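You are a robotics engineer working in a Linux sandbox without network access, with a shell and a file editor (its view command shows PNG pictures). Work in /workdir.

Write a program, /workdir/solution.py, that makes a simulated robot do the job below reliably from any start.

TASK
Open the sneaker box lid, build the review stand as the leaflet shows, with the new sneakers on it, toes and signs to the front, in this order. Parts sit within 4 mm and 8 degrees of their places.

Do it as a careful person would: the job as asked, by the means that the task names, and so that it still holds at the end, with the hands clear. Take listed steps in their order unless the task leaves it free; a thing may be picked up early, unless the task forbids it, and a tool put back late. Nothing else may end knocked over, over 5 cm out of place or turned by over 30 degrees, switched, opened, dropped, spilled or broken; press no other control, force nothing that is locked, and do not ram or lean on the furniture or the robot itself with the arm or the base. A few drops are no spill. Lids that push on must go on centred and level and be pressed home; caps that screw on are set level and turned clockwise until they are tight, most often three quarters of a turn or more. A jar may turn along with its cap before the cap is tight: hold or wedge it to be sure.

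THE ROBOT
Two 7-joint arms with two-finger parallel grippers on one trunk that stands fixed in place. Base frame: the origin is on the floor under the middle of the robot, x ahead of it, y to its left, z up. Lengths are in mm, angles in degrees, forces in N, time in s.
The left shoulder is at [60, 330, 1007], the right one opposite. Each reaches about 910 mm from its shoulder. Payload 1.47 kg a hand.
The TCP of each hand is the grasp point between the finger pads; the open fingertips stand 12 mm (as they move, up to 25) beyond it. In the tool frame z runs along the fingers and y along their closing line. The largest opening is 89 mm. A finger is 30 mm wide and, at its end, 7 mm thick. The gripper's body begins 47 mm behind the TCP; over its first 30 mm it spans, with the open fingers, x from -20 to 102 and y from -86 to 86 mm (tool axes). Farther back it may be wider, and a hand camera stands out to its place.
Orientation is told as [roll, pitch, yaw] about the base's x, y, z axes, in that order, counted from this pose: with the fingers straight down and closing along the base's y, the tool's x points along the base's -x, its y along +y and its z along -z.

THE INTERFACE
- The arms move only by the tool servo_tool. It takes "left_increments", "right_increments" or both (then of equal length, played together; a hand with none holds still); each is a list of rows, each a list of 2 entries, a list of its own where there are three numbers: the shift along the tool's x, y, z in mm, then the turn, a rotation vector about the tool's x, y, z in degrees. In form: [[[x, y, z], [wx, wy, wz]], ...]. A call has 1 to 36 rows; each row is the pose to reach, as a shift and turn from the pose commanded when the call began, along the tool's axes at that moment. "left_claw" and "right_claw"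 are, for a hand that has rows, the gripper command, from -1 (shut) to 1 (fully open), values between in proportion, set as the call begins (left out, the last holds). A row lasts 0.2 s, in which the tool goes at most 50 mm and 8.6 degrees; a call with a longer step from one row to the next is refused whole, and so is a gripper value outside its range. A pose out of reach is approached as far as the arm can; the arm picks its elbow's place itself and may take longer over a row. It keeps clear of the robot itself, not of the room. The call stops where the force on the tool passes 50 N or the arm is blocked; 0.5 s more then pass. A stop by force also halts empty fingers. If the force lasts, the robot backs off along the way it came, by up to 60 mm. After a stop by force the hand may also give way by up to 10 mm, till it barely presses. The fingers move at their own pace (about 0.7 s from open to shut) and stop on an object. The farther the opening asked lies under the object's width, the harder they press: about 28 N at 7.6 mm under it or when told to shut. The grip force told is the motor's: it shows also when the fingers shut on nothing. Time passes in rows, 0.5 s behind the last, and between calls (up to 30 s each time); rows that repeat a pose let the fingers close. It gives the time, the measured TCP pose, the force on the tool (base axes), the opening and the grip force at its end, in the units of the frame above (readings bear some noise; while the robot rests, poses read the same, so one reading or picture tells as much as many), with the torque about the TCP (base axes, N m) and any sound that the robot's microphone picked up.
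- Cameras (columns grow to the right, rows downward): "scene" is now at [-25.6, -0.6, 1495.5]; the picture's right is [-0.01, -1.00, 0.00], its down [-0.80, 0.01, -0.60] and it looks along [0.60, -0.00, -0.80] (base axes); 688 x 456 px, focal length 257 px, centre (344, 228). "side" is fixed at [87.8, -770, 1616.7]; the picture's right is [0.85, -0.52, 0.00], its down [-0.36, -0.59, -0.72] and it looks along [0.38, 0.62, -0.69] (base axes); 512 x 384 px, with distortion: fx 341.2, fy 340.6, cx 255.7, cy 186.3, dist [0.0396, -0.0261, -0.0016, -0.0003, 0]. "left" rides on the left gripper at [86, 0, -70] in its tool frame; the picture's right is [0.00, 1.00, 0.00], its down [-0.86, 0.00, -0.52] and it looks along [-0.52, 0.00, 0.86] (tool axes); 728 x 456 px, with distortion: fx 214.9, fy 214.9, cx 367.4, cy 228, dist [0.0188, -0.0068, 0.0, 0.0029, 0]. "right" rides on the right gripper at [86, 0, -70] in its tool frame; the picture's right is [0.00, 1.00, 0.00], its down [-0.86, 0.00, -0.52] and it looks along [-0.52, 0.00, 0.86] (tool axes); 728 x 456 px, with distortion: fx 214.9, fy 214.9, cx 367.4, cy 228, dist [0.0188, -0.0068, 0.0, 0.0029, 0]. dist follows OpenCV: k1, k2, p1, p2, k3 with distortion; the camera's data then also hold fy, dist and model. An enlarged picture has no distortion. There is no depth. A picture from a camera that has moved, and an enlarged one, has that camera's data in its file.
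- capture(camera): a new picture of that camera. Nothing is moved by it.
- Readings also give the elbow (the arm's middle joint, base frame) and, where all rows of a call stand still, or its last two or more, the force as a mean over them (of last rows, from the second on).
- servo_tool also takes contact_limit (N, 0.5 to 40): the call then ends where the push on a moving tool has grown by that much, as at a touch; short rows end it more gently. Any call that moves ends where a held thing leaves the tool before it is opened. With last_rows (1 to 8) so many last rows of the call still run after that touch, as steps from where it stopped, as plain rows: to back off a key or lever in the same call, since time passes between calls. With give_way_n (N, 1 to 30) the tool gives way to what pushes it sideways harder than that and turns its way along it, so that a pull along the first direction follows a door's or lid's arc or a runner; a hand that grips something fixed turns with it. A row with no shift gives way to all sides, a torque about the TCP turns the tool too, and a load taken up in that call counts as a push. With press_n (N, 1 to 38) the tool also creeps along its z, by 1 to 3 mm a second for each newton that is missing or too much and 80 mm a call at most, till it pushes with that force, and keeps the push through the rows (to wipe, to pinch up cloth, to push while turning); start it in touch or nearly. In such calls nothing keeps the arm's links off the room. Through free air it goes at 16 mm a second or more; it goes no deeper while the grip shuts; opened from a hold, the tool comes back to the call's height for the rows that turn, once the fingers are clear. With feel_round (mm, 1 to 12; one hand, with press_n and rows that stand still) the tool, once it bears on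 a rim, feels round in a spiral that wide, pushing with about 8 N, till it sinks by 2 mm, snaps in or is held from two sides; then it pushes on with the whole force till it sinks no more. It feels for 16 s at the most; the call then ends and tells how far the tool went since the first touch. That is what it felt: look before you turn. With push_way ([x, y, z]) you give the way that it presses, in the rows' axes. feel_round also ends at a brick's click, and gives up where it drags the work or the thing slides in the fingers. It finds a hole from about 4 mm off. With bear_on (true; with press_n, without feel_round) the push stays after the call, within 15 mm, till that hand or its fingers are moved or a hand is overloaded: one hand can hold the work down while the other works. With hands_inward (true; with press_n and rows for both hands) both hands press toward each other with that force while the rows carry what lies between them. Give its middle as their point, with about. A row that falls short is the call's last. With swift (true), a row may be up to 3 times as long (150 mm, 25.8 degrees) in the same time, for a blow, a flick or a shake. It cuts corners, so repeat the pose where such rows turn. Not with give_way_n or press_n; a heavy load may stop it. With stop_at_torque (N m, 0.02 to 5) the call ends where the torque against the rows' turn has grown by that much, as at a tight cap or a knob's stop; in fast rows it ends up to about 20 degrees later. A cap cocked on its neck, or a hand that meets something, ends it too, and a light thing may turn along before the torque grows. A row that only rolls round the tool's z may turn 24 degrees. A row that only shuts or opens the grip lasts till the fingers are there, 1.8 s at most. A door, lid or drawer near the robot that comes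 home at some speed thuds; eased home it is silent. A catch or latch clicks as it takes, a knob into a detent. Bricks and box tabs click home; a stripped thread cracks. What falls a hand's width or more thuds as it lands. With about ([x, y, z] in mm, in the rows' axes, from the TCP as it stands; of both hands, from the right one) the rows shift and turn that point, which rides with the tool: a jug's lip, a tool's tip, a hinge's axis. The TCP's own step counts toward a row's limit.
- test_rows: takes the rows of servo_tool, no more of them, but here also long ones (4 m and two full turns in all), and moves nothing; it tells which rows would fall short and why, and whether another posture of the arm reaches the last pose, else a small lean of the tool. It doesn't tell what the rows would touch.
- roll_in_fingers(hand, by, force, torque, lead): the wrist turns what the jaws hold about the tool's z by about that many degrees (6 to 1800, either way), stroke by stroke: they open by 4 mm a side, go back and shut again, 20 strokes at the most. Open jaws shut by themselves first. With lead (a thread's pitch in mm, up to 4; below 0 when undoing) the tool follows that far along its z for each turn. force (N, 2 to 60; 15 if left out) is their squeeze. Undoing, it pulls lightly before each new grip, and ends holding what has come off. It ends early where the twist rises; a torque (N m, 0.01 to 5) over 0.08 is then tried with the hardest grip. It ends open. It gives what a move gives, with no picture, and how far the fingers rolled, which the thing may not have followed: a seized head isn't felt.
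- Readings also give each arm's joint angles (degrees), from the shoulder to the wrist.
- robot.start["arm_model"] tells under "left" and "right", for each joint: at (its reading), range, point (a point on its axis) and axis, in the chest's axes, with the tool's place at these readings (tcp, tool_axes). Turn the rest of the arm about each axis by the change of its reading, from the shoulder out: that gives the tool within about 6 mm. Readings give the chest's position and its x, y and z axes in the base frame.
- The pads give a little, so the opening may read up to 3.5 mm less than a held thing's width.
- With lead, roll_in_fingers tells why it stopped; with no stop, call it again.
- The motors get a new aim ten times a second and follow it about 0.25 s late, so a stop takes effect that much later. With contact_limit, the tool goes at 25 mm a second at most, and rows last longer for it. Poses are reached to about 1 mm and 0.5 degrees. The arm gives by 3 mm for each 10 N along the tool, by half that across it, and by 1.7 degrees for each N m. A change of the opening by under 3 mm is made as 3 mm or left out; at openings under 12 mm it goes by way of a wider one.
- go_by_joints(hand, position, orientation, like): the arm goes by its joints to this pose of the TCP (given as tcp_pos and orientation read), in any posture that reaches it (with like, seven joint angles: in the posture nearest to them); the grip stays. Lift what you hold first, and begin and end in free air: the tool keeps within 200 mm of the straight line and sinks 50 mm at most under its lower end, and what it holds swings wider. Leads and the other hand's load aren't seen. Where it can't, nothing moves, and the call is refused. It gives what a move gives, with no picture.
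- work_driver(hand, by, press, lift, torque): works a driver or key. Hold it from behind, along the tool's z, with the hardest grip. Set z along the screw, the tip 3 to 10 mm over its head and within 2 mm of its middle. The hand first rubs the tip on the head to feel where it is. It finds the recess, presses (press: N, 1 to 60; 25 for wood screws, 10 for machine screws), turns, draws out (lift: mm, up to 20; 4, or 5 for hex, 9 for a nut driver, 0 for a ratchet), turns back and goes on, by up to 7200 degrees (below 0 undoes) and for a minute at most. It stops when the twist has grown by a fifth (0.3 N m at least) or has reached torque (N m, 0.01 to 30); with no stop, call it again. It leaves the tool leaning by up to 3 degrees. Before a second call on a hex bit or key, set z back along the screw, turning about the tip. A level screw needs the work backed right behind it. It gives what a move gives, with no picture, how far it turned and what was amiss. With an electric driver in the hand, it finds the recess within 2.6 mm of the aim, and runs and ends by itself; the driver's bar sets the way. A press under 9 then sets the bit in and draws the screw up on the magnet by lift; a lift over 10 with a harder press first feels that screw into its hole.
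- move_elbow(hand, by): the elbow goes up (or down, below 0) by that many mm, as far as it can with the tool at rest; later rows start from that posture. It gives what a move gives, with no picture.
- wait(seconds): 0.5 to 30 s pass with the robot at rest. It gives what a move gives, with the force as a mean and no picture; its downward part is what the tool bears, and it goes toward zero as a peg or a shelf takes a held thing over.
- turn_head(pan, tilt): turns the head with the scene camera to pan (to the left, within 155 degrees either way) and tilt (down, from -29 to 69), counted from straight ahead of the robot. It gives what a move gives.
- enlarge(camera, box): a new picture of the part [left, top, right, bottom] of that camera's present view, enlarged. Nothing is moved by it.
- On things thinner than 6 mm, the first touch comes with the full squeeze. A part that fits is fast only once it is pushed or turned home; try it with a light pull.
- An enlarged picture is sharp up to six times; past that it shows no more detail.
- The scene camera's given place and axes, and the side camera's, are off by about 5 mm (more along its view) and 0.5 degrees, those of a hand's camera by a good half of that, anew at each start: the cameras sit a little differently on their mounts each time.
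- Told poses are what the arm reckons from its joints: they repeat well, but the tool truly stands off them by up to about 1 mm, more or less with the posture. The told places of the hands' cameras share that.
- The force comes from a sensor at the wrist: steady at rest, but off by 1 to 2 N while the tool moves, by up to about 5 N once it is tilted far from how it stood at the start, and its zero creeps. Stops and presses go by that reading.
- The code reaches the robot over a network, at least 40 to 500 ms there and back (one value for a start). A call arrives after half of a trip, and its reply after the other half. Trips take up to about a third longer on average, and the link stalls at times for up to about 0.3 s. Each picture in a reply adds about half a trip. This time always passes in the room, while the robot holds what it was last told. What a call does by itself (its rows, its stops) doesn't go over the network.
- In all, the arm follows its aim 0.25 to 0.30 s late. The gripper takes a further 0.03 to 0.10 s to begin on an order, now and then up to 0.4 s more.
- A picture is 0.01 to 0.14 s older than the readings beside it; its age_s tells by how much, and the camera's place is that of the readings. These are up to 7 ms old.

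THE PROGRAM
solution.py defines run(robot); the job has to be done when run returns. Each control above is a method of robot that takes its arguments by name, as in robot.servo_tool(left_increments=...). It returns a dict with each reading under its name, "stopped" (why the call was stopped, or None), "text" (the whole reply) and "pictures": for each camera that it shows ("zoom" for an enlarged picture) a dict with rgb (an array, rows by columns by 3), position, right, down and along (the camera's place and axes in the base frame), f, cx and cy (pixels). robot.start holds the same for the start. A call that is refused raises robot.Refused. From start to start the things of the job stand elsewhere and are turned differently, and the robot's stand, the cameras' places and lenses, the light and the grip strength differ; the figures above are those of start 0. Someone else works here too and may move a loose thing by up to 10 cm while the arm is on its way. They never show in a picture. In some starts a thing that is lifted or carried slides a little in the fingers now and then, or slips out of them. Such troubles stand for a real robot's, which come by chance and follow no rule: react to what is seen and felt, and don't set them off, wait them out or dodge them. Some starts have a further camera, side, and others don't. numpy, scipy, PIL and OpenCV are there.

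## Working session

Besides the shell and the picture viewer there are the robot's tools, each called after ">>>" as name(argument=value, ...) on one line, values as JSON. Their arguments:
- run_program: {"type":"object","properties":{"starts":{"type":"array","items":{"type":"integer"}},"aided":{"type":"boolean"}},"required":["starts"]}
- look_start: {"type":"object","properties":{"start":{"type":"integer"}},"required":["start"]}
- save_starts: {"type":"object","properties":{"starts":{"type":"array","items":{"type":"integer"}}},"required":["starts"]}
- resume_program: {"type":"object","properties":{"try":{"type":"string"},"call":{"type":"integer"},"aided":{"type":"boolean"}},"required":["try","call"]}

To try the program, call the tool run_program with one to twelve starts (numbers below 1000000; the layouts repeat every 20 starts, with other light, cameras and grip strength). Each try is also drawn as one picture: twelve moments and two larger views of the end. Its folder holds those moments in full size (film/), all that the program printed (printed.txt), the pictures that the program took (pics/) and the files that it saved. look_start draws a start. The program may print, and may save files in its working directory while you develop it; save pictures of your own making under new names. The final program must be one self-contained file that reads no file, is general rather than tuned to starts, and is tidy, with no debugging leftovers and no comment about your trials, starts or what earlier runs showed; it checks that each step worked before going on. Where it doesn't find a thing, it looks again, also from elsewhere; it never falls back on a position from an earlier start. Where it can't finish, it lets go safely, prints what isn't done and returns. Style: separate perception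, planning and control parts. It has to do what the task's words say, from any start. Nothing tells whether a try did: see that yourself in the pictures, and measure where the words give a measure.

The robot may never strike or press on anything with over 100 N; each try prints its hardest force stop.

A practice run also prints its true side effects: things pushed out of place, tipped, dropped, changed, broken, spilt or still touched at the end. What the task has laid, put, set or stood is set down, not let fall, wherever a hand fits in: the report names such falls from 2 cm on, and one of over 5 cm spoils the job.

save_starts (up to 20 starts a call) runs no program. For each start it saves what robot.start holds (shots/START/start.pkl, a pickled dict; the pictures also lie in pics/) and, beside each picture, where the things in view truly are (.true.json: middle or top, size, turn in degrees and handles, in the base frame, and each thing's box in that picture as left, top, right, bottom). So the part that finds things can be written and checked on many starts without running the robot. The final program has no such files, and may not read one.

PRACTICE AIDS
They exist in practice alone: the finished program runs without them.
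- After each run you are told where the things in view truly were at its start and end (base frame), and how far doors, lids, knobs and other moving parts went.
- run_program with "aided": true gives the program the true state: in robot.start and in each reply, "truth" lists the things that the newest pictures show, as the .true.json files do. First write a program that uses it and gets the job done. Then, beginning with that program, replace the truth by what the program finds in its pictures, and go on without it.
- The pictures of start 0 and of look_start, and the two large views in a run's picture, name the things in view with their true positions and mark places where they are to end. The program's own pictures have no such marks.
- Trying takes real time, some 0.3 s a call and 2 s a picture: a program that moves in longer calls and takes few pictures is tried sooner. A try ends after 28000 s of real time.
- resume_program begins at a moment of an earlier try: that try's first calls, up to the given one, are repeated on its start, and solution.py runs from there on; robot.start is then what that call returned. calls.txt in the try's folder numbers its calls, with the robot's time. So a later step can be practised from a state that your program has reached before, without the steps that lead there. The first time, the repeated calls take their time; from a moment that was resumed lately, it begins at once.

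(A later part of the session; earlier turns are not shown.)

```bash
cd /workdir && cat src/a_geometry.py src/b_models.py
```

```text
"""Open a sneaker box, build the review stand of the leaflet and put the sneakers on it.

Parts of this file: geometry, models of the things, perception, planning, control, the job.
Lengths are in mm and angles in degrees; a pose is a 4 x 4 matrix in the robot's base frame.
"""
import collections
import contextlib
import functools
import itertools

import cv2
import numpy as np
from scipy.sparse.csgraph import dijkstra
from scipy.spatial import ConvexHull
from scipy.spatial.transform import Rotation

# ======================================================================================
# Geometry
# ======================================================================================

EX, EY, EZ = np.eye(3)


def turn(vector):
    """Rotation matrix of a rotation vector."""
    return cv2.Rodrigues(np.radians(np.asarray(vector, float)))[0]


def turn_vector(matrix):
    return Rotation.from_matrix(matrix[:3, :3]).as_rotvec(degrees=True)


def rx(angle):
    return turn([angle, 0, 0])


def ry(angle):
    return turn([0, angle, 0])


def rz(angle):
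    return turn([0, 0, angle])


def pose(position=(0, 0, 0), rotation=None):
    result = np.eye(4)
    result[:3, 3] = position
    if rotation is not None:
        result[:3, :3] = rotation
    return result


def inverse(frame):
    return np.linalg.inv(frame)


def apply(frame, points):
    return np.asarray(points, float) @ frame[:3, :3].T + frame[:3, 3]


def shifted(frame, shift):
    return pose(frame[:3, 3] + shift, frame[:3, :3])


def raised(frame, height):
    return shifted(frame, height * EZ)


def turned(frame, rotation, about):
    """The pose after a rotation, given in base axes, about a point."""
    return pose(about + rotation @ (frame[:3, 3] - about), rotation @ frame[:3, :3])


def apart(first, second):
    """Distance and angle between two poses."""
    cosine = (np.sum(first[:3, :3] * second[:3, :3]) - 1) / 2
    return np.linalg.norm(first[:3, 3] - second[:3, 3]), np.degrees(np.arccos(np.clip(cosine, -1, 1)))


def between(first, second, share):
    twist = turn_vector(first[:3, :3].T @ second[:3, :3])
    return pose(first[:3, 3] + share * (second[:3, 3] - first[:3, 3]), first[:3, :3] @ turn(share * twist))


def evenly(corners, step, angle=8.0):
    """Poses after the first corner, through the others, at most a step and an angle apart."""
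    path = []
    for start, end in zip(corners, corners[1:]):
        distance, twist = apart(start, end)
        if distance > 0.01 or twist > 0.01:
            count = int(np.ceil(max(distance / step, twist / angle)))
            path += [between(start, end, k / count) for k in range(1, count + 1)]
    return path or [corners[-1]]


def swept(points, frames):
    return np.vstack([apply(frame, points) for frame in frames])


def wrap(angle):
    return (angle + 180) % 360 - 180


def heading(frame):
    return np.degrees(np.arctan2(frame[1, 0], frame[0, 0]))


def laid(frame, level):
    """The level pose, slid and turned about the upright to where the frame is."""
    return pose((*frame[:2, 3], level[2, 3]), rz(heading(frame @ inverse(level))) @ level[:3, :3])


def lean(frame):
    return np.degrees(np.arccos(np.clip(frame[2, 2], -1, 1)))


def unit(vectors):
    vectors = np.asarray(vectors, float)
    return vectors / np.maximum(np.linalg.norm(vectors, axis=-1, keepdims=True), 1e-9)


def grid(*axes):
    return np.stack(np.meshgrid(*axes, indexing="ij"), -1).reshape(-1, len(axes)).astype(float)


def along(corners, step):
    """Points and directions at even steps along a line of straight pieces."""
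    corners = np.asarray(corners, float)
    points, ways = [], []
    for start, end in zip(corners, corners[1:]):
        count = max(1, round(np.linalg.norm(end - start) / step))
        points.append(start + np.outer((np.arange(count) + 0.5) / count, end - start))
        ways.append(np.tile(unit(end - start), (count, 1)))
    return np.vstack(points), np.vstack(ways)


class Solid:
    """A convex body, given by its corners."""

    def __init__(self, corners):
        self.corners = np.asarray(corners, float)
        planes = ConvexHull(self.corners).equations
        planes = planes[np.unique(planes.round(4) + 0.0, axis=0, return_index=True)[1]]
        self.normals, self.offsets = planes[:, :3], planes[:, 3]

    def distance(self, points):
        """Below zero inside; outside never more than the true distance."""
        return (points @ self.normals.T + self.offsets).max(-1)

    def blocks(self, eye, points, margin):
        """Which points the body, grown by the margin, hides from the eye."""
        start = self.normals @ eye + self.offsets - margin
        slope = (points - eye) @ self.normals.T
        slope[np.abs(slope) < 1e-9] = 1e-9
        crossing = -start / slope
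        enters = np.where(slope < 0, crossing, 0).max(1)
        leaves = np.where(slope > 0, crossing, 1).min(1)
        return np.maximum(enters, 0) < np.minimum(leaves, 1)

    def edges(self):
        on_face = np.abs(self.corners @ self.normals.T + self.offsets) < 1e-3
        pairs = itertools.combinations(range(len(self.corners)), 2)
        return [self.corners[[i, j]] for i, j in pairs if (on_face[i] & on_face[j]).sum() >= 2]

    def surface(self, step):
        """Points on the corners, edges and faces, about a step apart."""
        lattice = grid(*(np.arange(low, high + step, step) for low, high in
                         zip(self.corners.min(0), self.corners.max(0))))
        depths = lattice @ self.normals.T + self.offsets
        lattice -= depths.max(1, keepdims=True) * self.normals[depths.argmax(1)]
        on_faces = lattice[(np.abs(depths.max(1)) <= step / 2) & (self.distance(lattice) < 0.01)]
        return np.vstack([self.corners, on_faces] + [along(ends, step)[0] for ends in self.edges()])


def block(xs, ys, zs):
    return Solid(grid(xs, ys, zs))


def stack(*layers):
    """A solid through centred rectangles, each given as half x, half y and height."""
    return Solid(np.vstack([grid((-x, x), (-y, y), (z,)) for x, y, z in layers]))


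def rectangle(x, y, half_x, half_y, z):
    return [(x + i * half_x, y + j * half_y, z) for i, j in ((1, 1), (-1, 1), (-1, -1), (1, -1), (1, 1))]


def rounded(half_x, half_y, radius, z):
    line = [(i * (half_x - radius) + radius * np.cos(a), j * (half_y - radius) + radius * np.sin(a), z)
            for k, (i, j) in enumerate(((1, 1), (-1, 1), (-1, -1), (1, -1)))
            for a in np.radians(90 * k + np.array([0, 30, 60, 90]))]
    return line + line[:1]


def mirrored(half):
    """A line, or a set of corners, continued on the other side of y = 0."""
    return [(x, -y, z) for x, y, z in half[::-1]] + list(half[half[0][1] == 0:])


class Shape:
    """Solids, and the lines that a picture shows of them, as points with directions.

    Lines still count as seen when they lie as deep in the solids as sunk tells. A line with a bulge
    is one side of a round tube: it shows that far beside its points.
    """

    def __init__(self, solids, step=3.0, lines=None, sunk=0.25, bulges=None):
        self.solids, self.sunk = solids, sunk
        self.corners = np.vstack([solid.corners for solid in solids])
        self.low, self.high = self.corners.min(0), self.corners.max(0)
        self.middle = (self.low + self.high) / 2
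        self.radius = np.linalg.norm(self.corners - self.middle, axis=1).max()
        samples = self.own_edges(step) if lines is None else [along(line, step) for line in lines]
        self.points, self.ways = (np.vstack([np.zeros((0, 3))] + [sample[k] for sample in samples]) for k in (0, 1))
        self.bulges = np.repeat(bulges, [len(points) for points, _ in samples]) if bulges else 0 * self.points[:, 0]

    def own_edges(self, step):
        """The solids' edges, without seams that lie inside the shape or flat on it."""
        ring = np.radians(np.arange(7.5, 360, 15))
        samples = []
        for ends in (ends for solid in self.solids for ends in solid.edges()):
            if np.linalg.norm(ends[1] - ends[0]) < 4:
                continue
            points, ways = along(ends, step)
            across = np.linalg.svd(ways[:1])[2][1:]
            probes = points[:, None] + 0.3 * np.c_[np.cos(ring), np.sin(ring)] @ across
            inside = (self.distance(probes) < 0).sum(1)
            keep = (np.abs(inside - 12) > 1) & (inside < 22)
            samples.append((points[keep], ways[keep]))
        return samples

    def distance(self, points):
        return np.min([solid.distance(points) for solid in self.solids], axis=0)

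    def blocks(self, eye, points, margin):
        return np.any([solid.blocks(eye, points, margin) for solid in self.solids], axis=0)

    def lines_from(self, eye, most=10000):
        """The points and directions of the lines as they show to the eye."""
        points, ways, bulges = (values[::len(values) // most + 1] for values in (self.points, self.ways, self.bulges))
        points = points + bulges[:, None] * unit(np.cross(ways, points - eye))
        seen = ~self.blocks(eye, points, -self.sunk) | (bulges != 0)
        return points[seen], ways[seen]


def joined(members):
    """One shape out of several, each given with its pose."""
    whole = Shape([Solid(apply(frame, solid.corners)) for shape, frame in members for solid in shape.solids],
                  lines=[], sunk=max(shape.sunk for shape, _ in members))
    whole.points = np.vstack([apply(frame, shape.points) for shape, frame in members])
    whole.ways = np.vstack([shape.ways @ frame[:3, :3].T for shape, frame in members])
    whole.bulges = np.concatenate([shape.bulges for shape, _ in members])
    return whole


# ======================================================================================
# Models: the hand, the fixtures and the parts
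# ======================================================================================

FULL_GAP = 88.8
CAMERA, SIGHT = np.array([86.0, 0, -70]), ry(-19) @ EZ  # in the tool's frame; the sight passes the fingers


def fingertip(gap):
    """How far beyond the TCP the fingertips stand at this opening."""
    return np.sqrt(55 ** 2 - (gap / 2 - 9) ** 2) - 30.04


@functools.cache
def hand_shape(gap):
    """The gripper with its camera and wrist, in the tool's frame; the fingers come first."""
    inner, tip = gap / 2, fingertip(gap)
    swing = np.radians(40.15) - np.arcsin((inner - 9) / 55)
    knuckle = (35 + 51 * np.cos(swing) - 20 * np.sin(swing), -91 + 51 * np.sin(swing) + 20 * np.cos(swing))
    finger = [(inner, tip), (inner + 7, tip), (inner + 13, tip - 9), (inner + 15, tip - 47), (inner, tip - 42)]
    links = [(inner + 2, tip - 45), (inner + 15, tip - 42), (inner + 32, tip - 58), knuckle, (40, -98), (10, -78)]
    solids = [Solid([(x, side * y, z) for y, z in outline for x in (-half, half)])
              for outline, half in ((finger, 15.5), (links, 9)) for side in (1, -1)]
    bracket = np.vstack([grid((30, 44), (-7, 7), (-128, -116)), grid((80, 95), (-7, 7), (-95, -85))])
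    solids += [stack((21, 35, -45), (22, 49, -55), (36, 50, -134), (40, 40, -160)),
               block((-54, -30), (-16, 16), (-117, -77)), block((73, 108), (-13, 13), (-97, -60)),
               Solid(bracket), Solid(rounded(45, 45, 44, -150) + rounded(45, 45, 44, -290))]
    return Shape(solids, lines=[])


@functools.cache
def hand_points(gap):
    solids = hand_shape(gap).solids
    return np.vstack([solid.surface(step) for solid, step in zip(solids, [7, 7] + [12] * 6 + [18])])


class Grip:
    """A way to hold a part: a point between the pads, the closing line, the width there, how far
    behind the fingertips the point may lie, and how much this grip is disliked. A grip that
    reaches into a hollow has one way in, given as a turn about the closing line."""

    def __init__(self, point, axis, width, depths, dislike=0.0, way_in=None):
        self.point, self.axis = np.array(point, float), np.array(axis, float)
        self.width, self.depths, self.dislike, self.way_in = width, depths, dislike, way_in


class Kind:
    """A sort of thing. Twins are poses that are the same to the job; likes have the same outline
    but show the ink, a patch of print, elsewhere."""

    def __init__(self, name, shape, colours=(), twins=(), grips=(), likes=(), ink=None):
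        self.name, self.shape, self.colours, self.grips, self.ink = name, shape, colours, grips, ink
        self.twins, self.likes = [np.eye(4), *twins], [np.eye(4), *likes]

    def skin(self):
        step = max(8, self.shape.radius / 12)
        points = np.vstack([self.shape.corners] + [solid.surface(step) for solid in self.shape.solids])
        return points[np.unique(np.round(2 * points / step), axis=0, return_index=True)[1]]

    def steady(self):
        """The ways that it lies safely on a level top, as poses over the origin."""
        filling = grid(*(np.linspace(low, high, 42)[1::2] for low, high in zip(self.shape.low, self.shape.high)))
        centre = filling[self.shape.distance(filling) < 0].mean(0)
        hull, ups = Solid(self.shape.corners), []
        for normal in hull.normals[np.argsort(hull.normals[:, 2])]:
            sideways = np.linalg.svd(normal[None])[2][1:]
            pulls = normal + 0.12 * np.vstack([sideways, -sideways])
            falls = -(hull.normals @ centre + hull.offsets) / np.maximum(pulls @ hull.normals.T, 1e-9)
            known = any((twin[:3, :3] @ up) @ normal < -0.99 for twin in self.twins for up in ups)
            if np.all(hull.normals[falls.argmin(1)] @ normal > 0.999) and not known:
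                ups.append(-normal)
        return [self.lying(up) for up in ups]

    def rests(self):
        """The poses in which it may be found, upright first."""
        return [np.eye(4)] + [rest for rest in self.steady if lean(rest) > 1]

    def leanings(self):
        """Poses in which it has one side up on something."""
        ups = []
        for rest, axis, angle in itertools.product(self.steady, (EX, EY), (18, -18)):
            up = (turn(angle * axis) @ rest[:3, :3])[2]
            if not any((twin[:3, :3] @ known) @ up > 0.99 for twin in self.twins for known in ups):
                ups.append(up)
        return [self.lying(up) for up in ups]

    def lying(self, up):
        if up[2] > 0.999:
            return np.eye(4)
        rotation = Rotation.align_vectors([EZ], [up])[0].as_matrix()
        return pose((*-(rotation @ self.shape.middle)[:2], -(self.shape.corners @ up).min()), rotation)


def pinched(kind, tool, width):
    """Points in the tool's frame, 2 mm apart, where a part lies between the pads; the tool is given in the part's frame."""
    pad = grid(np.arange(-14, 15, 2), [0], fingertip(width) - np.arange(1, 30, 2))
    return pad[kind.shape.distance(apply(tool, pad)) < 0]


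class Thing:
    """A thing in its pose, with the things that move along with it."""

    def __init__(self, kind, frame):
        self.kind, self.frame, self.riders = kind, frame, []

    def move(self, frame):
        change = frame @ inverse(self.frame)
        self.frame = frame
        for rider in self.riders:
            rider.frame = change @ rider.frame

    @property
    def middle(self):
        return apply(self.frame, self.kind.shape.middle)

    @property
    def corners(self):
        return apply(self.frame, self.kind.shape.corners)


def distances(points, things, enough):
    """How far each point is from the nearest thing, up to what is enough."""
    result, low, high = np.full(len(points), float(enough)), points.min(0) - enough, points.max(0) + enough
    for thing in things:
        shape, corners = thing.kind.shape, thing.corners
        if np.all(corners.min(0) < high) and np.all(corners.max(0) > low):
            local = apply(inverse(thing.frame), points)
            near = ((local > shape.low - enough) & (local < shape.high + enough)).all(1)
            if near.any():
                result[near] = np.minimum(result[near], shape.distance(local[near]))
    return result


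def clearance(points, things, enough=25.0):
    return distances(points, things, enough).min()


def bar(name, length, colour, heights):
    ends = stack((6.5, 6.5, 0), (8, 8, 1.5), (8, 8, length - 1.5), (6.5, 6.5, length))
    quarters = [pose(rotation=rz(angle)) for angle in (0, 90, 180, 270)]
    twins = quarters[1:] + [quarter @ pose((0, 0, length), rx(180)) for quarter in quarters]
    grips = [Grip((0, 0, z), axis, 16, (7, 13, 20), dislike) for axis in (EX, EY)
             for height, dislike in heights for z in {height, length - height}]
    return Kind(name, Shape([ends], 2.5 if length < 100 else 4), [colour], twins, grips)


def lips(front, back, outer):
    """The two raised sides of a rest."""
    return [Solid([(x, side * y, z) for xs, ys, z in (((front, back), (outer - 4, outer), 25),
                                                       ((front + 3, back - 3), (outer - 1.6, outer), 33))
                   for x in xs for y in ys]) for side in (1, -1)]


SOCKET = block((-14, 14), (-14, 14), (0, 18))
SOCKET_GRIPS = [Grip((0, 0, z), axis, 28, (7,), 20) for axis in (EX, EY) for z in (0, 7)]
HALF_TURN = pose(rotation=rz(180))

SHORT_POST = bar("short post", 50, "metal", [(45, 2), (41, 0), (36, 0)])
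LONG_POST = bar("long post", 90, "metal", [(76, 0), (62, 0)])
MAST = bar("mast", 190, "black", [(170, 3), (150, 0), (120, 0)])
PLATE = Kind("score plate", Shape([block((-2.4, 2.4), (-34.8, 34.8), (0, 44))], 2.5),
             ["white"], likes=[HALF_TURN, pose((0, 0, 44), rx(180)), pose((0, 0, 44), ry(180))],
             ink=grid([-2.6], range(-18, 19), range(25, 37, 2)),
             grips=[Grip((0, y, 38), EX, 5, (8, 12), abs(y)) for y in (0, -7, 7)]
             + [Grip((0, 0, z), EY, 70, (6, 11), 15) for z in (36, 22)] + [Grip((0, y, 22), EZ, 44, (6,), 20) for y in (-22, 0, 22)])
TOE_REST = Kind("toe rest", Shape([SOCKET, block((-21, 21), (-52, 52), (18, 25))] + lips(-21, 21, 52)),
                ["white"], [HALF_TURN],
                [Grip((0, 0, 21.5), EX, 42, (7, 12)), *SOCKET_GRIPS] + [Grip((0, y, 21.5), EZ, 7, (4,), 25) for y in (-32, 32)])
HEEL_REST = Kind("heel rest", Shape([SOCKET, block((-24, 23.5), (-40, 40), (18, 25)),
                                     block((23, 28), (-36, 36), (18, 25)), block((27, 30.5), (-36, 36), (21.6, 39))]
                                    + lips(-24, 23.5, 40)),
                 ["red"],
                 grips=[Grip((0, 0, 25), EY, 80, (8, 14)), Grip((3.25, 0, 23), EX, 54.5, (8, 13), 5), *SOCKET_GRIPS])
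SIGN = Kind("title sign", Shape([block((-14, 14), (-14, 14), (0, 17)), block((-4, 4), (-60, 60), (17, 67))]),
            ["yellow"], likes=[HALF_TURN], ink=grid([-4.1], range(-48, 49, 2), range(40, 57, 2)),
            grips=[Grip((0, 0, 52), EX, 8, (10, 18)), *SOCKET_GRIPS] + [Grip((0, y, 42), EZ, 50, (6,), 25) for y in (-38, 38)])

# A right sneaker, toe toward -x. The seams, the collar and the bulk are given for one side.
SOLE = [(124.2, 0, 5), (120.4, -14, 8), (111.5, -25.5, 7), (96.5, -31.3, 5), (22, -31.2, 1), (-10, -34.8, 2),
        (-42, -42.7, 4), (-65, -43.8, 5), (-93.5, -36.3, 12), (-113, -25.7, 14.5), (-121.7, -15, 15.5), (-125, -2, 18),
        (-120, 9.5, 17), (-109.7, 22, 15.5), (-90, 34.3, 10.7), (-67.5, 42.3, 8), (-42.7, 44.3, 6.5), (-9.6, 42, 7),
        (28, 36.3, 3), (65, 32.5, 6), (97, 31.5, 6), (112, 24.5, 7), (120.4, 14, 8), (124.2, 0, 5)]
MUDGUARD = [(73, -30, 42), (38, -27.5, 45.5), (9, -30.2, 42), (-31, -38.4, 32.7), (-57.5, -40, 26.7), (-82.6, -35.3, 26.2),
            (-101.2, -27.4, 36.7), (-112, -16, 43.7), (-114, -3.3, 44.8), (-109.6, 10.4, 41.8), (-98.3, 23.2, 34.6),
            (-81.7, 33.3, 26.4), (-57, 39.4, 27), (-31, 40, 33), (9.5, 35.5, 41.4), (42.5, 31.2, 44.5), (73, 29, 42)]
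SEAMS = [[(-54.7, 0, 63.2), (-54.8, 13, 61.9), (-54.9, 22.2, 56.7), (-7, 22.2, 60.8), (36, 22.5, 66.9)],
         [(-5.6, 23.2, 61), (-20.7, 29.7, 52.6), (-33.2, 23.4, 57.9), (-33.1, 33.1, 47.9), (-20.5, 37, 43.3),
          (0, 30.4, 54.1), (20.3, 34.2, 45.8), (42, 28.8, 56.7), (62.4, 29.6, 48.3), (80.5, 26.8, 57)],
         [(7, 24.5, 61), (20.6, 30, 55.1), (37.7, 24.9, 64.1)], [(115.3, 0, 62.7), (113.9, 6.6, 61.9), (110, 7.1, 71.8)],
         [(120.9, 0, 24.3), (116.8, 13, 25), (108.4, 23, 23.6), (95.2, 27.6, 23.3), (65.2, 29.9, 23.8), (73.6, 28.4, 41),
          (84.7, 24, 62.8)]]
COLLAR = [(109, 0, 80.6), (106.2, 8.8, 78.6), (99, 15.9, 74.4), (88.6, 20.9, 70.1), (75.5, 23.4, 67), (60.8, 23.2, 67.4),
          (48.4, 20.3, 70.9)]
BULK = [(-60, 40, 0), (-10, 33, 0), (25, 30, 0), (110, 20, 0), (-123, 7, 31), (-102, 13, 51), (-78, 15, 58), (-10, 8, 72),
        (24, 8, 79), (50, 24, 72), (74, 28, 68), (100, 20, 76), (113, 7, 83)]
TONGUE = [(26, 19, 66), (42, 19, 66), (33, 17, 87), (42, 15, 90)]


def sneaker(name, foot):
    """A sneaker is held by the wall of its collar or, if it has fallen over, by its body; foot is 1 for the right one."""
    lines = ([np.multiply(line, (1, foot, 1)) for line in (SOLE, MUDGUARD)]
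             + [np.multiply(line, (1, side, 1)) for line in SEAMS for side in (1, -1)])
    hull = np.vstack(lines + [mirrored(BULK)])
    solids = [Solid(hull[(hull[:, 0] > low) & (hull[:, 0] < high)]) for low, high in ((-126, -7), (-21, 39), (20, 126))]
    shape = Shape(solids + [Solid(mirrored(TONGUE))], 4, lines + 2 * [mirrored(COLLAR)], 2.5, [0] * len(lines) + [4.5, -4.5])
    grips = [Grip((x, side * (34.9 - 0.15 * x), z), rz(-5.5 * side) @ rx(5.5 * side) @ EY, 8, (14,), way_in=-tilt)
             for x, z, tilt in ((66, 52, 0), (74, 56, 15), (82, 60, 30), (84, 64, 40)) for side in (1, -1)]
    grips += [Grip((x, 0, 36.5 + 0.09 * x), ry(-5) @ EZ, 73 + 0.18 * x, (2, 6), 30) for x in (-30, -12)]
    grips.append(Grip((32, 2 * foot, 12), EY, 67, (12,), 40))
    return Kind(name, shape, ["purple", "yellow"], grips=grips)


SHOES = (sneaker("right sneaker", 1), sneaker("left sneaker", -1))

BOARD_TOP, BASE_TOP, HOLE_DEPTH, SOCKET_DEPTH, HOLDER_DEPTH = 716, 24, 18, 15, 12
HOLES = {"short": [(98, 62), (-34, 62)], "long": [(98, -62), (-34, -62)], "mast": [(108, 0)]}
SLOT = (-108, 0)


def base_lines():
    """The outline, and both rims of each opening's chamfer."""
    openings = [(*SLOT, 2.7, 35.2)] + [(*hole, 8.2, 8.2) for holes in HOLES.values() for hole in holes]
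    return [rounded(130, 120, 12, BASE_TOP)] + [rectangle(x, y, half_x + wider, half_y + wider, BASE_TOP - 1.5 + wider)
                                                for x, y, half_x, half_y in openings for wider in (0, 1.5)]


BASE = Kind("base", Shape([Solid(rounded(130, 120, 12, 0) + rounded(130, 120, 12, BASE_TOP))], 4, base_lines(), 2),
            ["walnut"])
MAT = Kind("work board", Shape([block((-150, 150), (-450, 450), (-6, 0))], 8, [rectangle(0, 0, 150, 450, 0)]))
RACK_HOLES, HOLDER = [(118, y) for y in range(-390, -189, 50)], (52, -385)
RACK = Kind("rack", Shape([block((100, 136), (-415, -165), (0, 18)), block((40, 64), (-427, -343), (0, 12))], 4,
                          [rectangle(118, -290, 18, 125, 18), rectangle(*HOLDER, 12, 42, 12)]
                          + [rectangle(*hole, 9.4, 9.4, 18) for hole in RACK_HOLES]))
BOARD = Kind("work board", joined([(MAT.shape, np.eye(4)), (RACK.shape, np.eye(4))]), ["grey", "beech"])
TABLE = Kind("table", Shape([block((-185, 700), (-640, 650), (-46, -6))], lines=[]))
CLUTTER = Kind("what stands behind", Shape([block((355, 700), (-640, 650), (-6, 200))], lines=[]))


def leaflet_outline(half_width, low, high):
    """A rectangle on the leaflet's leaning sheet."""
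    corners = [(0, low), (half_width, low), (half_width, high), (0, high)]
    return mirrored([(-98 + 0.5 * up, y, 3 + 0.866 * up) for y, up in corners])


LEAFLET = Kind("leaflet", Shape([Solid(leaflet_outline(211, 0, 302) + mirrored([(-98, 211, 0), (98, 211, 0)]))], 8,
                                [leaflet_outline(211, 0, 302), leaflet_outline(202.5, 6.5, 273)]), ["white"])
BOX = Kind("box", Shape([block((-141.5, 141.5), (-110.5, 110.5), (84, 120)), block((-138, 138), (-105.5, 110.5), (0, 85))], 6),
           ["purple"])
OPEN_BOX = Kind("open box", Shape([block((-138, 138), (-105.5, 110.5), (0, 3))]
                                  + [block((-138, 138), (y, y + 2.5), (0, 119)) for y in (-105.5, 108)]
                                  + [block((x, x + 2.5), (-105.5, 110.5), (0, 119)) for x in (-138, 135.5)], 5,
                                  [rectangle(0, 2.5, 138 - thinner, 108 - thinner, 119) for thinner in (0, 2.5)]))
HINGE, LID_OPEN, LID_GAP = np.array([0, 110.5, 120]), 165, 75
LID = Kind("lid", Shape([block((-141.5, 141.5), (-221, 0), (-3, 0)), block((-141.5, 141.5), (-221, -218), (-36, 0))]
                        + [block((x, x + 3), (-221, 0), (-36, 0)) for x in (-141.5, 138.5)], 6,
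                        [[(141.5, -10, -36), (141.5, -221, -36), (-141.5, -221, -36), (-141.5, -10, -36)]]))

BARS = (SHORT_POST, LONG_POST, MAST)
HOMES = {PLATE: [HOLDER]} | dict.fromkeys(BARS, RACK_HOLES)
GROUND = (MAT, RACK, TABLE, CLUTTER)
FLOORS = (TABLE, MAT, BASE, OPEN_BOX)
PARTS = {SIGN: 1, HEEL_REST: 2, TOE_REST: 2, PLATE: 1, MAST: 1, LONG_POST: 2, SHORT_POST: 2}


class Step:
    """A picture of the leaflet: a part, its seat on the base, how deep it goes in, and the steps that it sits on.

    The play tells how far the seated part can shift along and turn about the seat's axes.
    """

    def __init__(self, name, kind, spot, height, depth, play, under=()):
        self.name, self.kind, self.seat = name, kind, pose((*spot, height))
        self.depth, self.play, self.under = depth, play, under


def leaflet_steps():
    floor = BASE_TOP - HOLE_DEPTH

    def in_hole(name, kind, spot):
        return Step(name, kind, spot, floor, HOLE_DEPTH, (0.4, 0.4, 0.1, 1, 1, 1))

    def on_top(name, kind, post):
        height = floor + post.kind.shape.high[2] - SOCKET_DEPTH
        return Step(name, kind, post.seat[:2, 3], height, SOCKET_DEPTH, (1.5, 1.5, 0.1, 1.5, 1.5, 2), [post])

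    posts = [in_hole(f"{end} {kind.name}", kind, hole) for kind, holes in ((SHORT_POST, "short"), (LONG_POST, "long"))
             for end, hole in zip(("rear", "front"), HOLES[holes])]
    heels = [on_top(f"{foot} heel rest", HEEL_REST, post) for foot, post in zip(("right", "left"), posts[0::2])]
    toes = [on_top(f"{foot} toe rest", TOE_REST, post) for foot, post in zip(("right", "left"), posts[1::2])]
    shoes = [Step(kind.name, kind, (-1.2, heel.seat[1, 3]), heel.seat[2, 3] + 25, 14, (8, 8, 0.2, 0.5, 0.5, 5), [heel, toe])
             for kind, heel, toe in zip(SHOES, heels, toes)]
    mast = in_hole("mast", MAST, HOLES["mast"][0])
    return [in_hole("score plate", PLATE, SLOT), *posts, *heels, *toes, *shoes, mast, on_top("title sign", SIGN, mast)]
```

```bash
cd /workdir && cat src/c_vision.py src/e_eyes.py
```

```text
# ======================================================================================
# Perception: pictures, and the fit of a shape to their edges
# ======================================================================================

COLOURS = {  # least and most of log(red / green), log(blue / green) and log(green)
    "metal": ((-0.05, -0.30, 3.0), (0.24, 0.05, 6.0)),
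    "black": ((-0.05, -0.22, 3.0), (0.20, 0.05, 4.5)),
    "grey": ((-0.05, -0.24, 4.5), (0.19, 0.05, 5.3)),
    "white": ((-0.05, -0.24, 4.8), (0.20, 0.05, 6.0)),
    "red": ((0.42, -0.40, 3.0), (2.00, 0.10, 5.3)),
    "yellow": ((-0.05, -2.00, 4.3), (0.50, -0.42, 6.0)),
    "purple": ((0.05, 0.08, 3.0), (0.70, 0.90, 5.4)),
    "beech": ((0.17, -0.62, 4.6), (0.42, -0.30, 5.5)),
    "walnut": ((0.17, -0.38, 4.1), (0.45, -0.10, 5.0)),
}


def likeness(level, colours):
    """How well each pixel matches one of the colours, from 0 to 1."""
    values = np.stack([level[..., 0] - level[..., 1], level[..., 2] - level[..., 1], level[..., 1]], -1)
    matches = [np.exp(-np.sum(((values - np.clip(values, *COLOURS[name])) / [0.06, 0.06, 0.2]) ** 2, -1))
               for name in colours]
    return np.max(matches, axis=0).astype(np.float32) if colours else np.ones(level.shape[:-1], np.float32)


class View:
    """An undistorted picture with the place of its camera."""

    def __init__(self, picture, camera, mounts):
        self.camera, self.mounts = camera, mounts
        self.rgb = picture["rgb"]
        self.focal, self.centre = picture["f"], np.array([picture["cx"], picture["cy"]])
        self.size = np.array(self.rgb.shape[1::-1])
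        axes = Rotation.from_matrix(np.c_[picture["right"], picture["down"], picture["along"]]).as_matrix()
        self.told = pose(picture["position"], axes)
        self.level = cv2.GaussianBlur(np.log(self.rgb.astype(np.float32) + 20), (0, 0), 0.9)
        self.own = []

    @property
    def frame(self):
        return self.told @ self.mounts.get(self.camera, np.eye(4))

    @property
    def eye(self):
        return self.frame[:3, 3]

    def project(self, points):
        frame = self.frame
        local = (points - frame[:3, 3]) @ frame[:3, :3]
        return self.centre + self.focal * local[..., :2] / np.maximum(local[..., 2:], 1.0)

    def in_front(self, corners):
        """Points that span the part of a convex body that lies in front of the camera."""
        depths = (corners - self.eye) @ self.frame[:3, 2] - 20
        ahead, behind = (index.ravel() for index in np.meshgrid(np.flatnonzero(depths > 0), np.flatnonzero(depths <= 0)))
        shares = depths[ahead] / (depths[ahead] - depths[behind])
        return np.vstack([corners[depths > 0], corners[ahead] + shares[:, None] * (corners[behind] - corners[ahead])])

    def scale(self, point):
        """Pixels to a millimetre at this point."""
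        return self.focal / max((point - self.eye) @ self.frame[:3, 2], 1.0)

    def shows(self, points, screens=(), margin=1.0):
        """Which points lie in the picture and are hidden neither by the screens nor by the robot."""
        pixels = self.project(points)
        shown = np.all((pixels > 3) & (pixels < self.size - 4), axis=-1)
        for shape, frame in itertools.chain(screens, self.own):
            if shown.any():
                back = inverse(frame)
                shown[shown] = ~shape.blocks(apply(back, self.eye), apply(back, points[shown]), margin)
        return shown

    def read(self, image, pixels):
        pixels = np.asarray(pixels, np.float32)
        return cv2.remap(image, pixels[..., 0], pixels[..., 1], cv2.INTER_LINEAR, borderMode=cv2.BORDER_REPLICATE)


class Trace:
    """The edges that one view shows near the lines of a thing; those beside its colour count most."""

    FAINT = 0.012

    def __init__(self, view, kind, frame, screens, reach):
        self.view, self.colours, self.scale = view, kind.colours, view.scale(apply(frame, kind.shape.middle))
        points, ways = kind.shape.lines_from(apply(inverse(frame), view.eye))
        pixels = view.project(apply(frame, points))
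        runs = view.project(apply(frame, points + ways)) - pixels
        keep = view.shows(apply(frame, points), screens) & (np.linalg.norm(runs, axis=1) > 0.25 * self.scale)
        self.points, self.pixels, self.axes = points[keep], pixels[keep], np.abs(ways[keep]).argmax(1)
        self.normals = unit(runs[keep])[:, ::-1] * [1, -1]
        self.offsets = self.strengths = np.zeros((0, 1))
        if keep.any():
            self.find_edges(unit(runs[keep]), int(min(reach * self.scale + 4, 70)))

    def find_edges(self, ways, span):
        steps = np.arange(-span - 2, span + 3)
        lines = self.pixels[:, None] + steps[None, :, None] * self.normals[:, None]
        spread = np.clip(0.6 * self.scale, 1, 2.5)
        rows = [self.view.read(self.view.level, lines + k * spread * ways[:, None]) for k in (-2, -1, 0, 1, 2)]
        profile = np.mean(rows, axis=0)
        across = np.linalg.norm(profile[:, 2:] - profile[:, :-2], axis=-1) / 2
        lengthwise = np.linalg.norm(rows[3] - rows[1], axis=-1)[:, 2:-2] / (2 * spread)
        before, here, after = across[:, :-2], across[:, 1:-1], across[:, 2:]
        peak = (here > before) & (here >= after) & (here > 1.5 * lengthwise)
        self.offsets = steps[2:-2] + np.clip((before - after) / np.minimum(2 * (before + after - 2 * here), -1e-9), -1, 1)
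        tint = likeness(profile, self.colours)
        self.strengths = (peak * here ** 3 / (here ** 3 + self.FAINT ** 3)
                          * np.minimum(0.25 + np.maximum(tint[:, :-4], tint[:, 4:]), 1))

    def pull(self, frame, width, shift=(0, 0)):
        """For each point: how far off the edge lies, in pixels, and how sure that is."""
        now = np.sum((self.view.project(apply(frame, self.points)) + shift - self.pixels) * self.normals, axis=1)
        misses = self.offsets - now[:, None]
        votes = self.strengths * np.exp(-0.5 * (misses / max(width * self.scale, 0.7)) ** 2)
        total = votes.sum(1)
        return (votes * misses).sum(1) / (total + 1e-9), np.minimum(total, 1)

    def support(self, frame, slack):
        """For the lines of each direction: how well the view bears them out, if it may be off by the slack, and their weight."""
        groups = [self.axes == axis for axis in set(self.axes)]
        weights = np.sqrt(np.sum(groups, axis=1))
        shifts = np.unique(grid(*[np.linspace(-slack, slack, 7)] * 2), axis=0)
        options = [np.log([sure[group].mean() + 0.06 for group in groups]) - 0.015 * shift @ shift
                   for shift in shifts for sure in [self.pull(frame, 0.8, shift * self.scale)[1]]]
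        return np.c_[max(options, key=weights.dot), weights]

    def slopes(self, frame, pivot):
        """How the points move along their normals with the shape's pose and with the camera's mount."""
        camera = self.view.frame
        points = apply(frame, self.points)
        local = (points - camera[:3, 3]) @ camera[:3, :3]
        depth = -np.sum(self.normals * local[:, :2], axis=1) / local[:, 2]
        by_local = np.c_[self.normals, depth] * self.view.focal / local[:, 2:]
        by_point = by_local @ camera[:3, :3].T
        return (np.c_[by_point, np.radians(np.cross(points - pivot, by_point))],
                -np.c_[by_local, np.radians(np.cross(local, by_local))])


class Fit:
    """A pose, and a score from 0 to 1 that is high only if every view bears out the lines of every direction."""

    def __init__(self, frame, traces, slack=0.0):
        self.frame, self.traces, self.count = frame, traces, sum(len(trace.points) for trace in traces)
        values, weights = np.vstack([trace.support(frame, slack) for trace in traces] + [(np.log(0.2), 1.7)]).T
        self.score = np.exp(np.average(values, weights=weights))

    def loosened(self):
        """The same fit, judged with allowance for cameras that don't quite agree."""
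        return Fit(self.frame, self.traces, 2.1)


def best_fit(fits):
    return max(fits, key=lambda fit: fit.score)


def plainer_fit(plain, free):
    """The fit with less freedom, unless the other one is clearly better."""
    return free if free.score > plain.score + 0.07 else plain


TIPPED = (30, 30, 8, 15, 15, 30)
FLAT = (30, 30, 1e-3, 1e-3, 1e-3, 30)
NUDGED = (1.5, 1.5, 1e-3, 1e-3, 1e-3, 0.4)
FIXED = (1e-3,) * 6
MOUNT_SPREAD = {"left": (5.0, 0.4), "right": (5.0, 0.4), "scene": (6.0, 0.6)}
TRUST = {"left": 1.0, "right": 1.0, "scene": 0.5}


def fit_kind(views, kind, frame, screens=(), spread=FLAT, reach=5.0, calibrate=(), basis=None):
    """Moves a thing until its lines lie on the pictures' edges.

    spread tells how far it may shift along and turn about the axes of the basis, or else about its
    middle; the cameras named in calibrate have their mounts fitted along with it.
    """
    axes = np.kron(np.eye(2), np.eye(3) if basis is None else basis[:3, :3])
    names = list(calibrate)
    stiffness = np.concatenate([spread] + [np.repeat(MOUNT_SPREAD[name], 3) for name in names]) ** -2.0
    moved = np.zeros(len(stiffness))
    mounts = views[0].mounts
    for stage in (reach, max(reach / 2.5, 1.0), 0.8):
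        traces = [trace for trace in (Trace(view, kind, frame, screens, 2 * stage) for view in views)
                  if len(trace.points)]
        for width in stage * np.array([0.9, 0.9, 0.7, 0.7, 0.55, 0.55, 0.4, 0.4]):
            pivot = apply(frame, kind.shape.middle) if basis is None else basis[:3, 3]
            matrix, vector = np.diag(stiffness), -stiffness * moved
            for trace in traces:
                misses, weights = trace.pull(frame, width)
                by_pose, by_mount = trace.slopes(frame, pivot)
                slopes = np.hstack([by_pose @ axes] + [by_mount * (name == trace.view.camera) for name in names])
                weights *= TRUST[trace.view.camera] * min(1.0, 40 / len(weights)) / (0.5 * trace.scale + 0.3) ** 2
                matrix += slopes.T @ (slopes * weights[:, None])
                vector += slopes.T @ (weights * misses)
            step = np.linalg.solve(matrix, vector)
            moved += step
            shift, twist = (axes @ step[:6]).reshape(2, 3)
            frame = shifted(turned(frame, turn(twist), pivot), shift)
            for name, change in zip(names, step[6:].reshape(-1, 6)):
                mounts[name] = mounts.get(name, np.eye(4)) @ pose(change[:3], turn(change[3:]))
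    return Fit(frame, traces)


def fit_about(views, kind, frame, screens, shift):
    """The best of fits that start all around a pose, for a large thing whose edges lie among similar ones."""
    starts = [frame @ pose((x, y, 0), rz(angle)) for x, y, angle in grid(*[(-shift, 0, shift)] * 2, (-1.2, 0, 1.2))]
    return best_fit(fit_kind(views, kind, start, screens, reach=4) for start in starts)


def fit_mount(views, kind, screens, spread, starts):
    """Fits the mount of the views' camera along with a thing; each start is a pose of the thing and a mount."""
    camera, mounts, results = views[0].camera, views[0].mounts, {}
    for (frame, mount), reach in itertools.product(starts, (3, 6)):
        mounts[camera] = mount
        fit = fit_kind(views, kind, frame, screens, spread, reach, [camera])
        results[fit] = mounts[camera]
    mounts[camera] = results[best_fit(results)]
    return best_fit(results)


class Eyes:
    """Takes enlarged pictures, and knows the cameras' mounts and what the robot hides from them."""

    def __init__(self, link, hands):
        self.link, self.hands, self.mounts = link, hands, {}
        self.plain = {name: View(link.robot.start["pictures"][name], name, {}) for name in ("scene", *hands)}
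        self.riding = {side: inverse(hand.frame) @ self.plain[side].told for side, hand in hands.items()}

    def face(self, target):
        offset = target - self.plain["scene"].eye
        pan, tilt = np.degrees([np.arctan2(offset[1], offset[0]), np.arctan2(-offset[2], np.hypot(*offset[:2]))])
        self.link.call("turn_head", pan=float(pan), tilt=float(min(tilt, 68)))
        self.plain["scene"] = View(self.link.call("capture", camera="scene")["pictures"]["scene"], "scene", {})

    def look(self, camera, target, half):
        """A view of what lies within half a span of the target."""
        plain = self.plain[camera]
        if camera in self.hands:
            plain.told = self.hands[camera].frame @ self.riding[camera]
        reach = plain.size / 2 * np.clip(2 * half * plain.scale(target) / plain.size[1], 1 / 6, 1)
        centre = np.clip(plain.project(target), reach, plain.size - reach)
        reply = self.link.call("enlarge", camera=camera, box=np.r_[centre - reach, centre + reach].round().astype(int).tolist())
        view = View(reply["pictures"]["zoom"], camera, self.mounts)
        for side, hand in self.hands.items():
            gripper = hand_shape(round(hand.gap))
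            view.own += ([(Shape(gripper.solids[:5], lines=[]), hand.frame)] if side == camera else
                         [(gripper, hand.frame), (hand.arm.shape(hand.reading("joint angles")), np.eye(4))])
            if hand.load:
                view.own.append((hand.load.kind.shape, hand.frame @ hand.hold))
        return view
```

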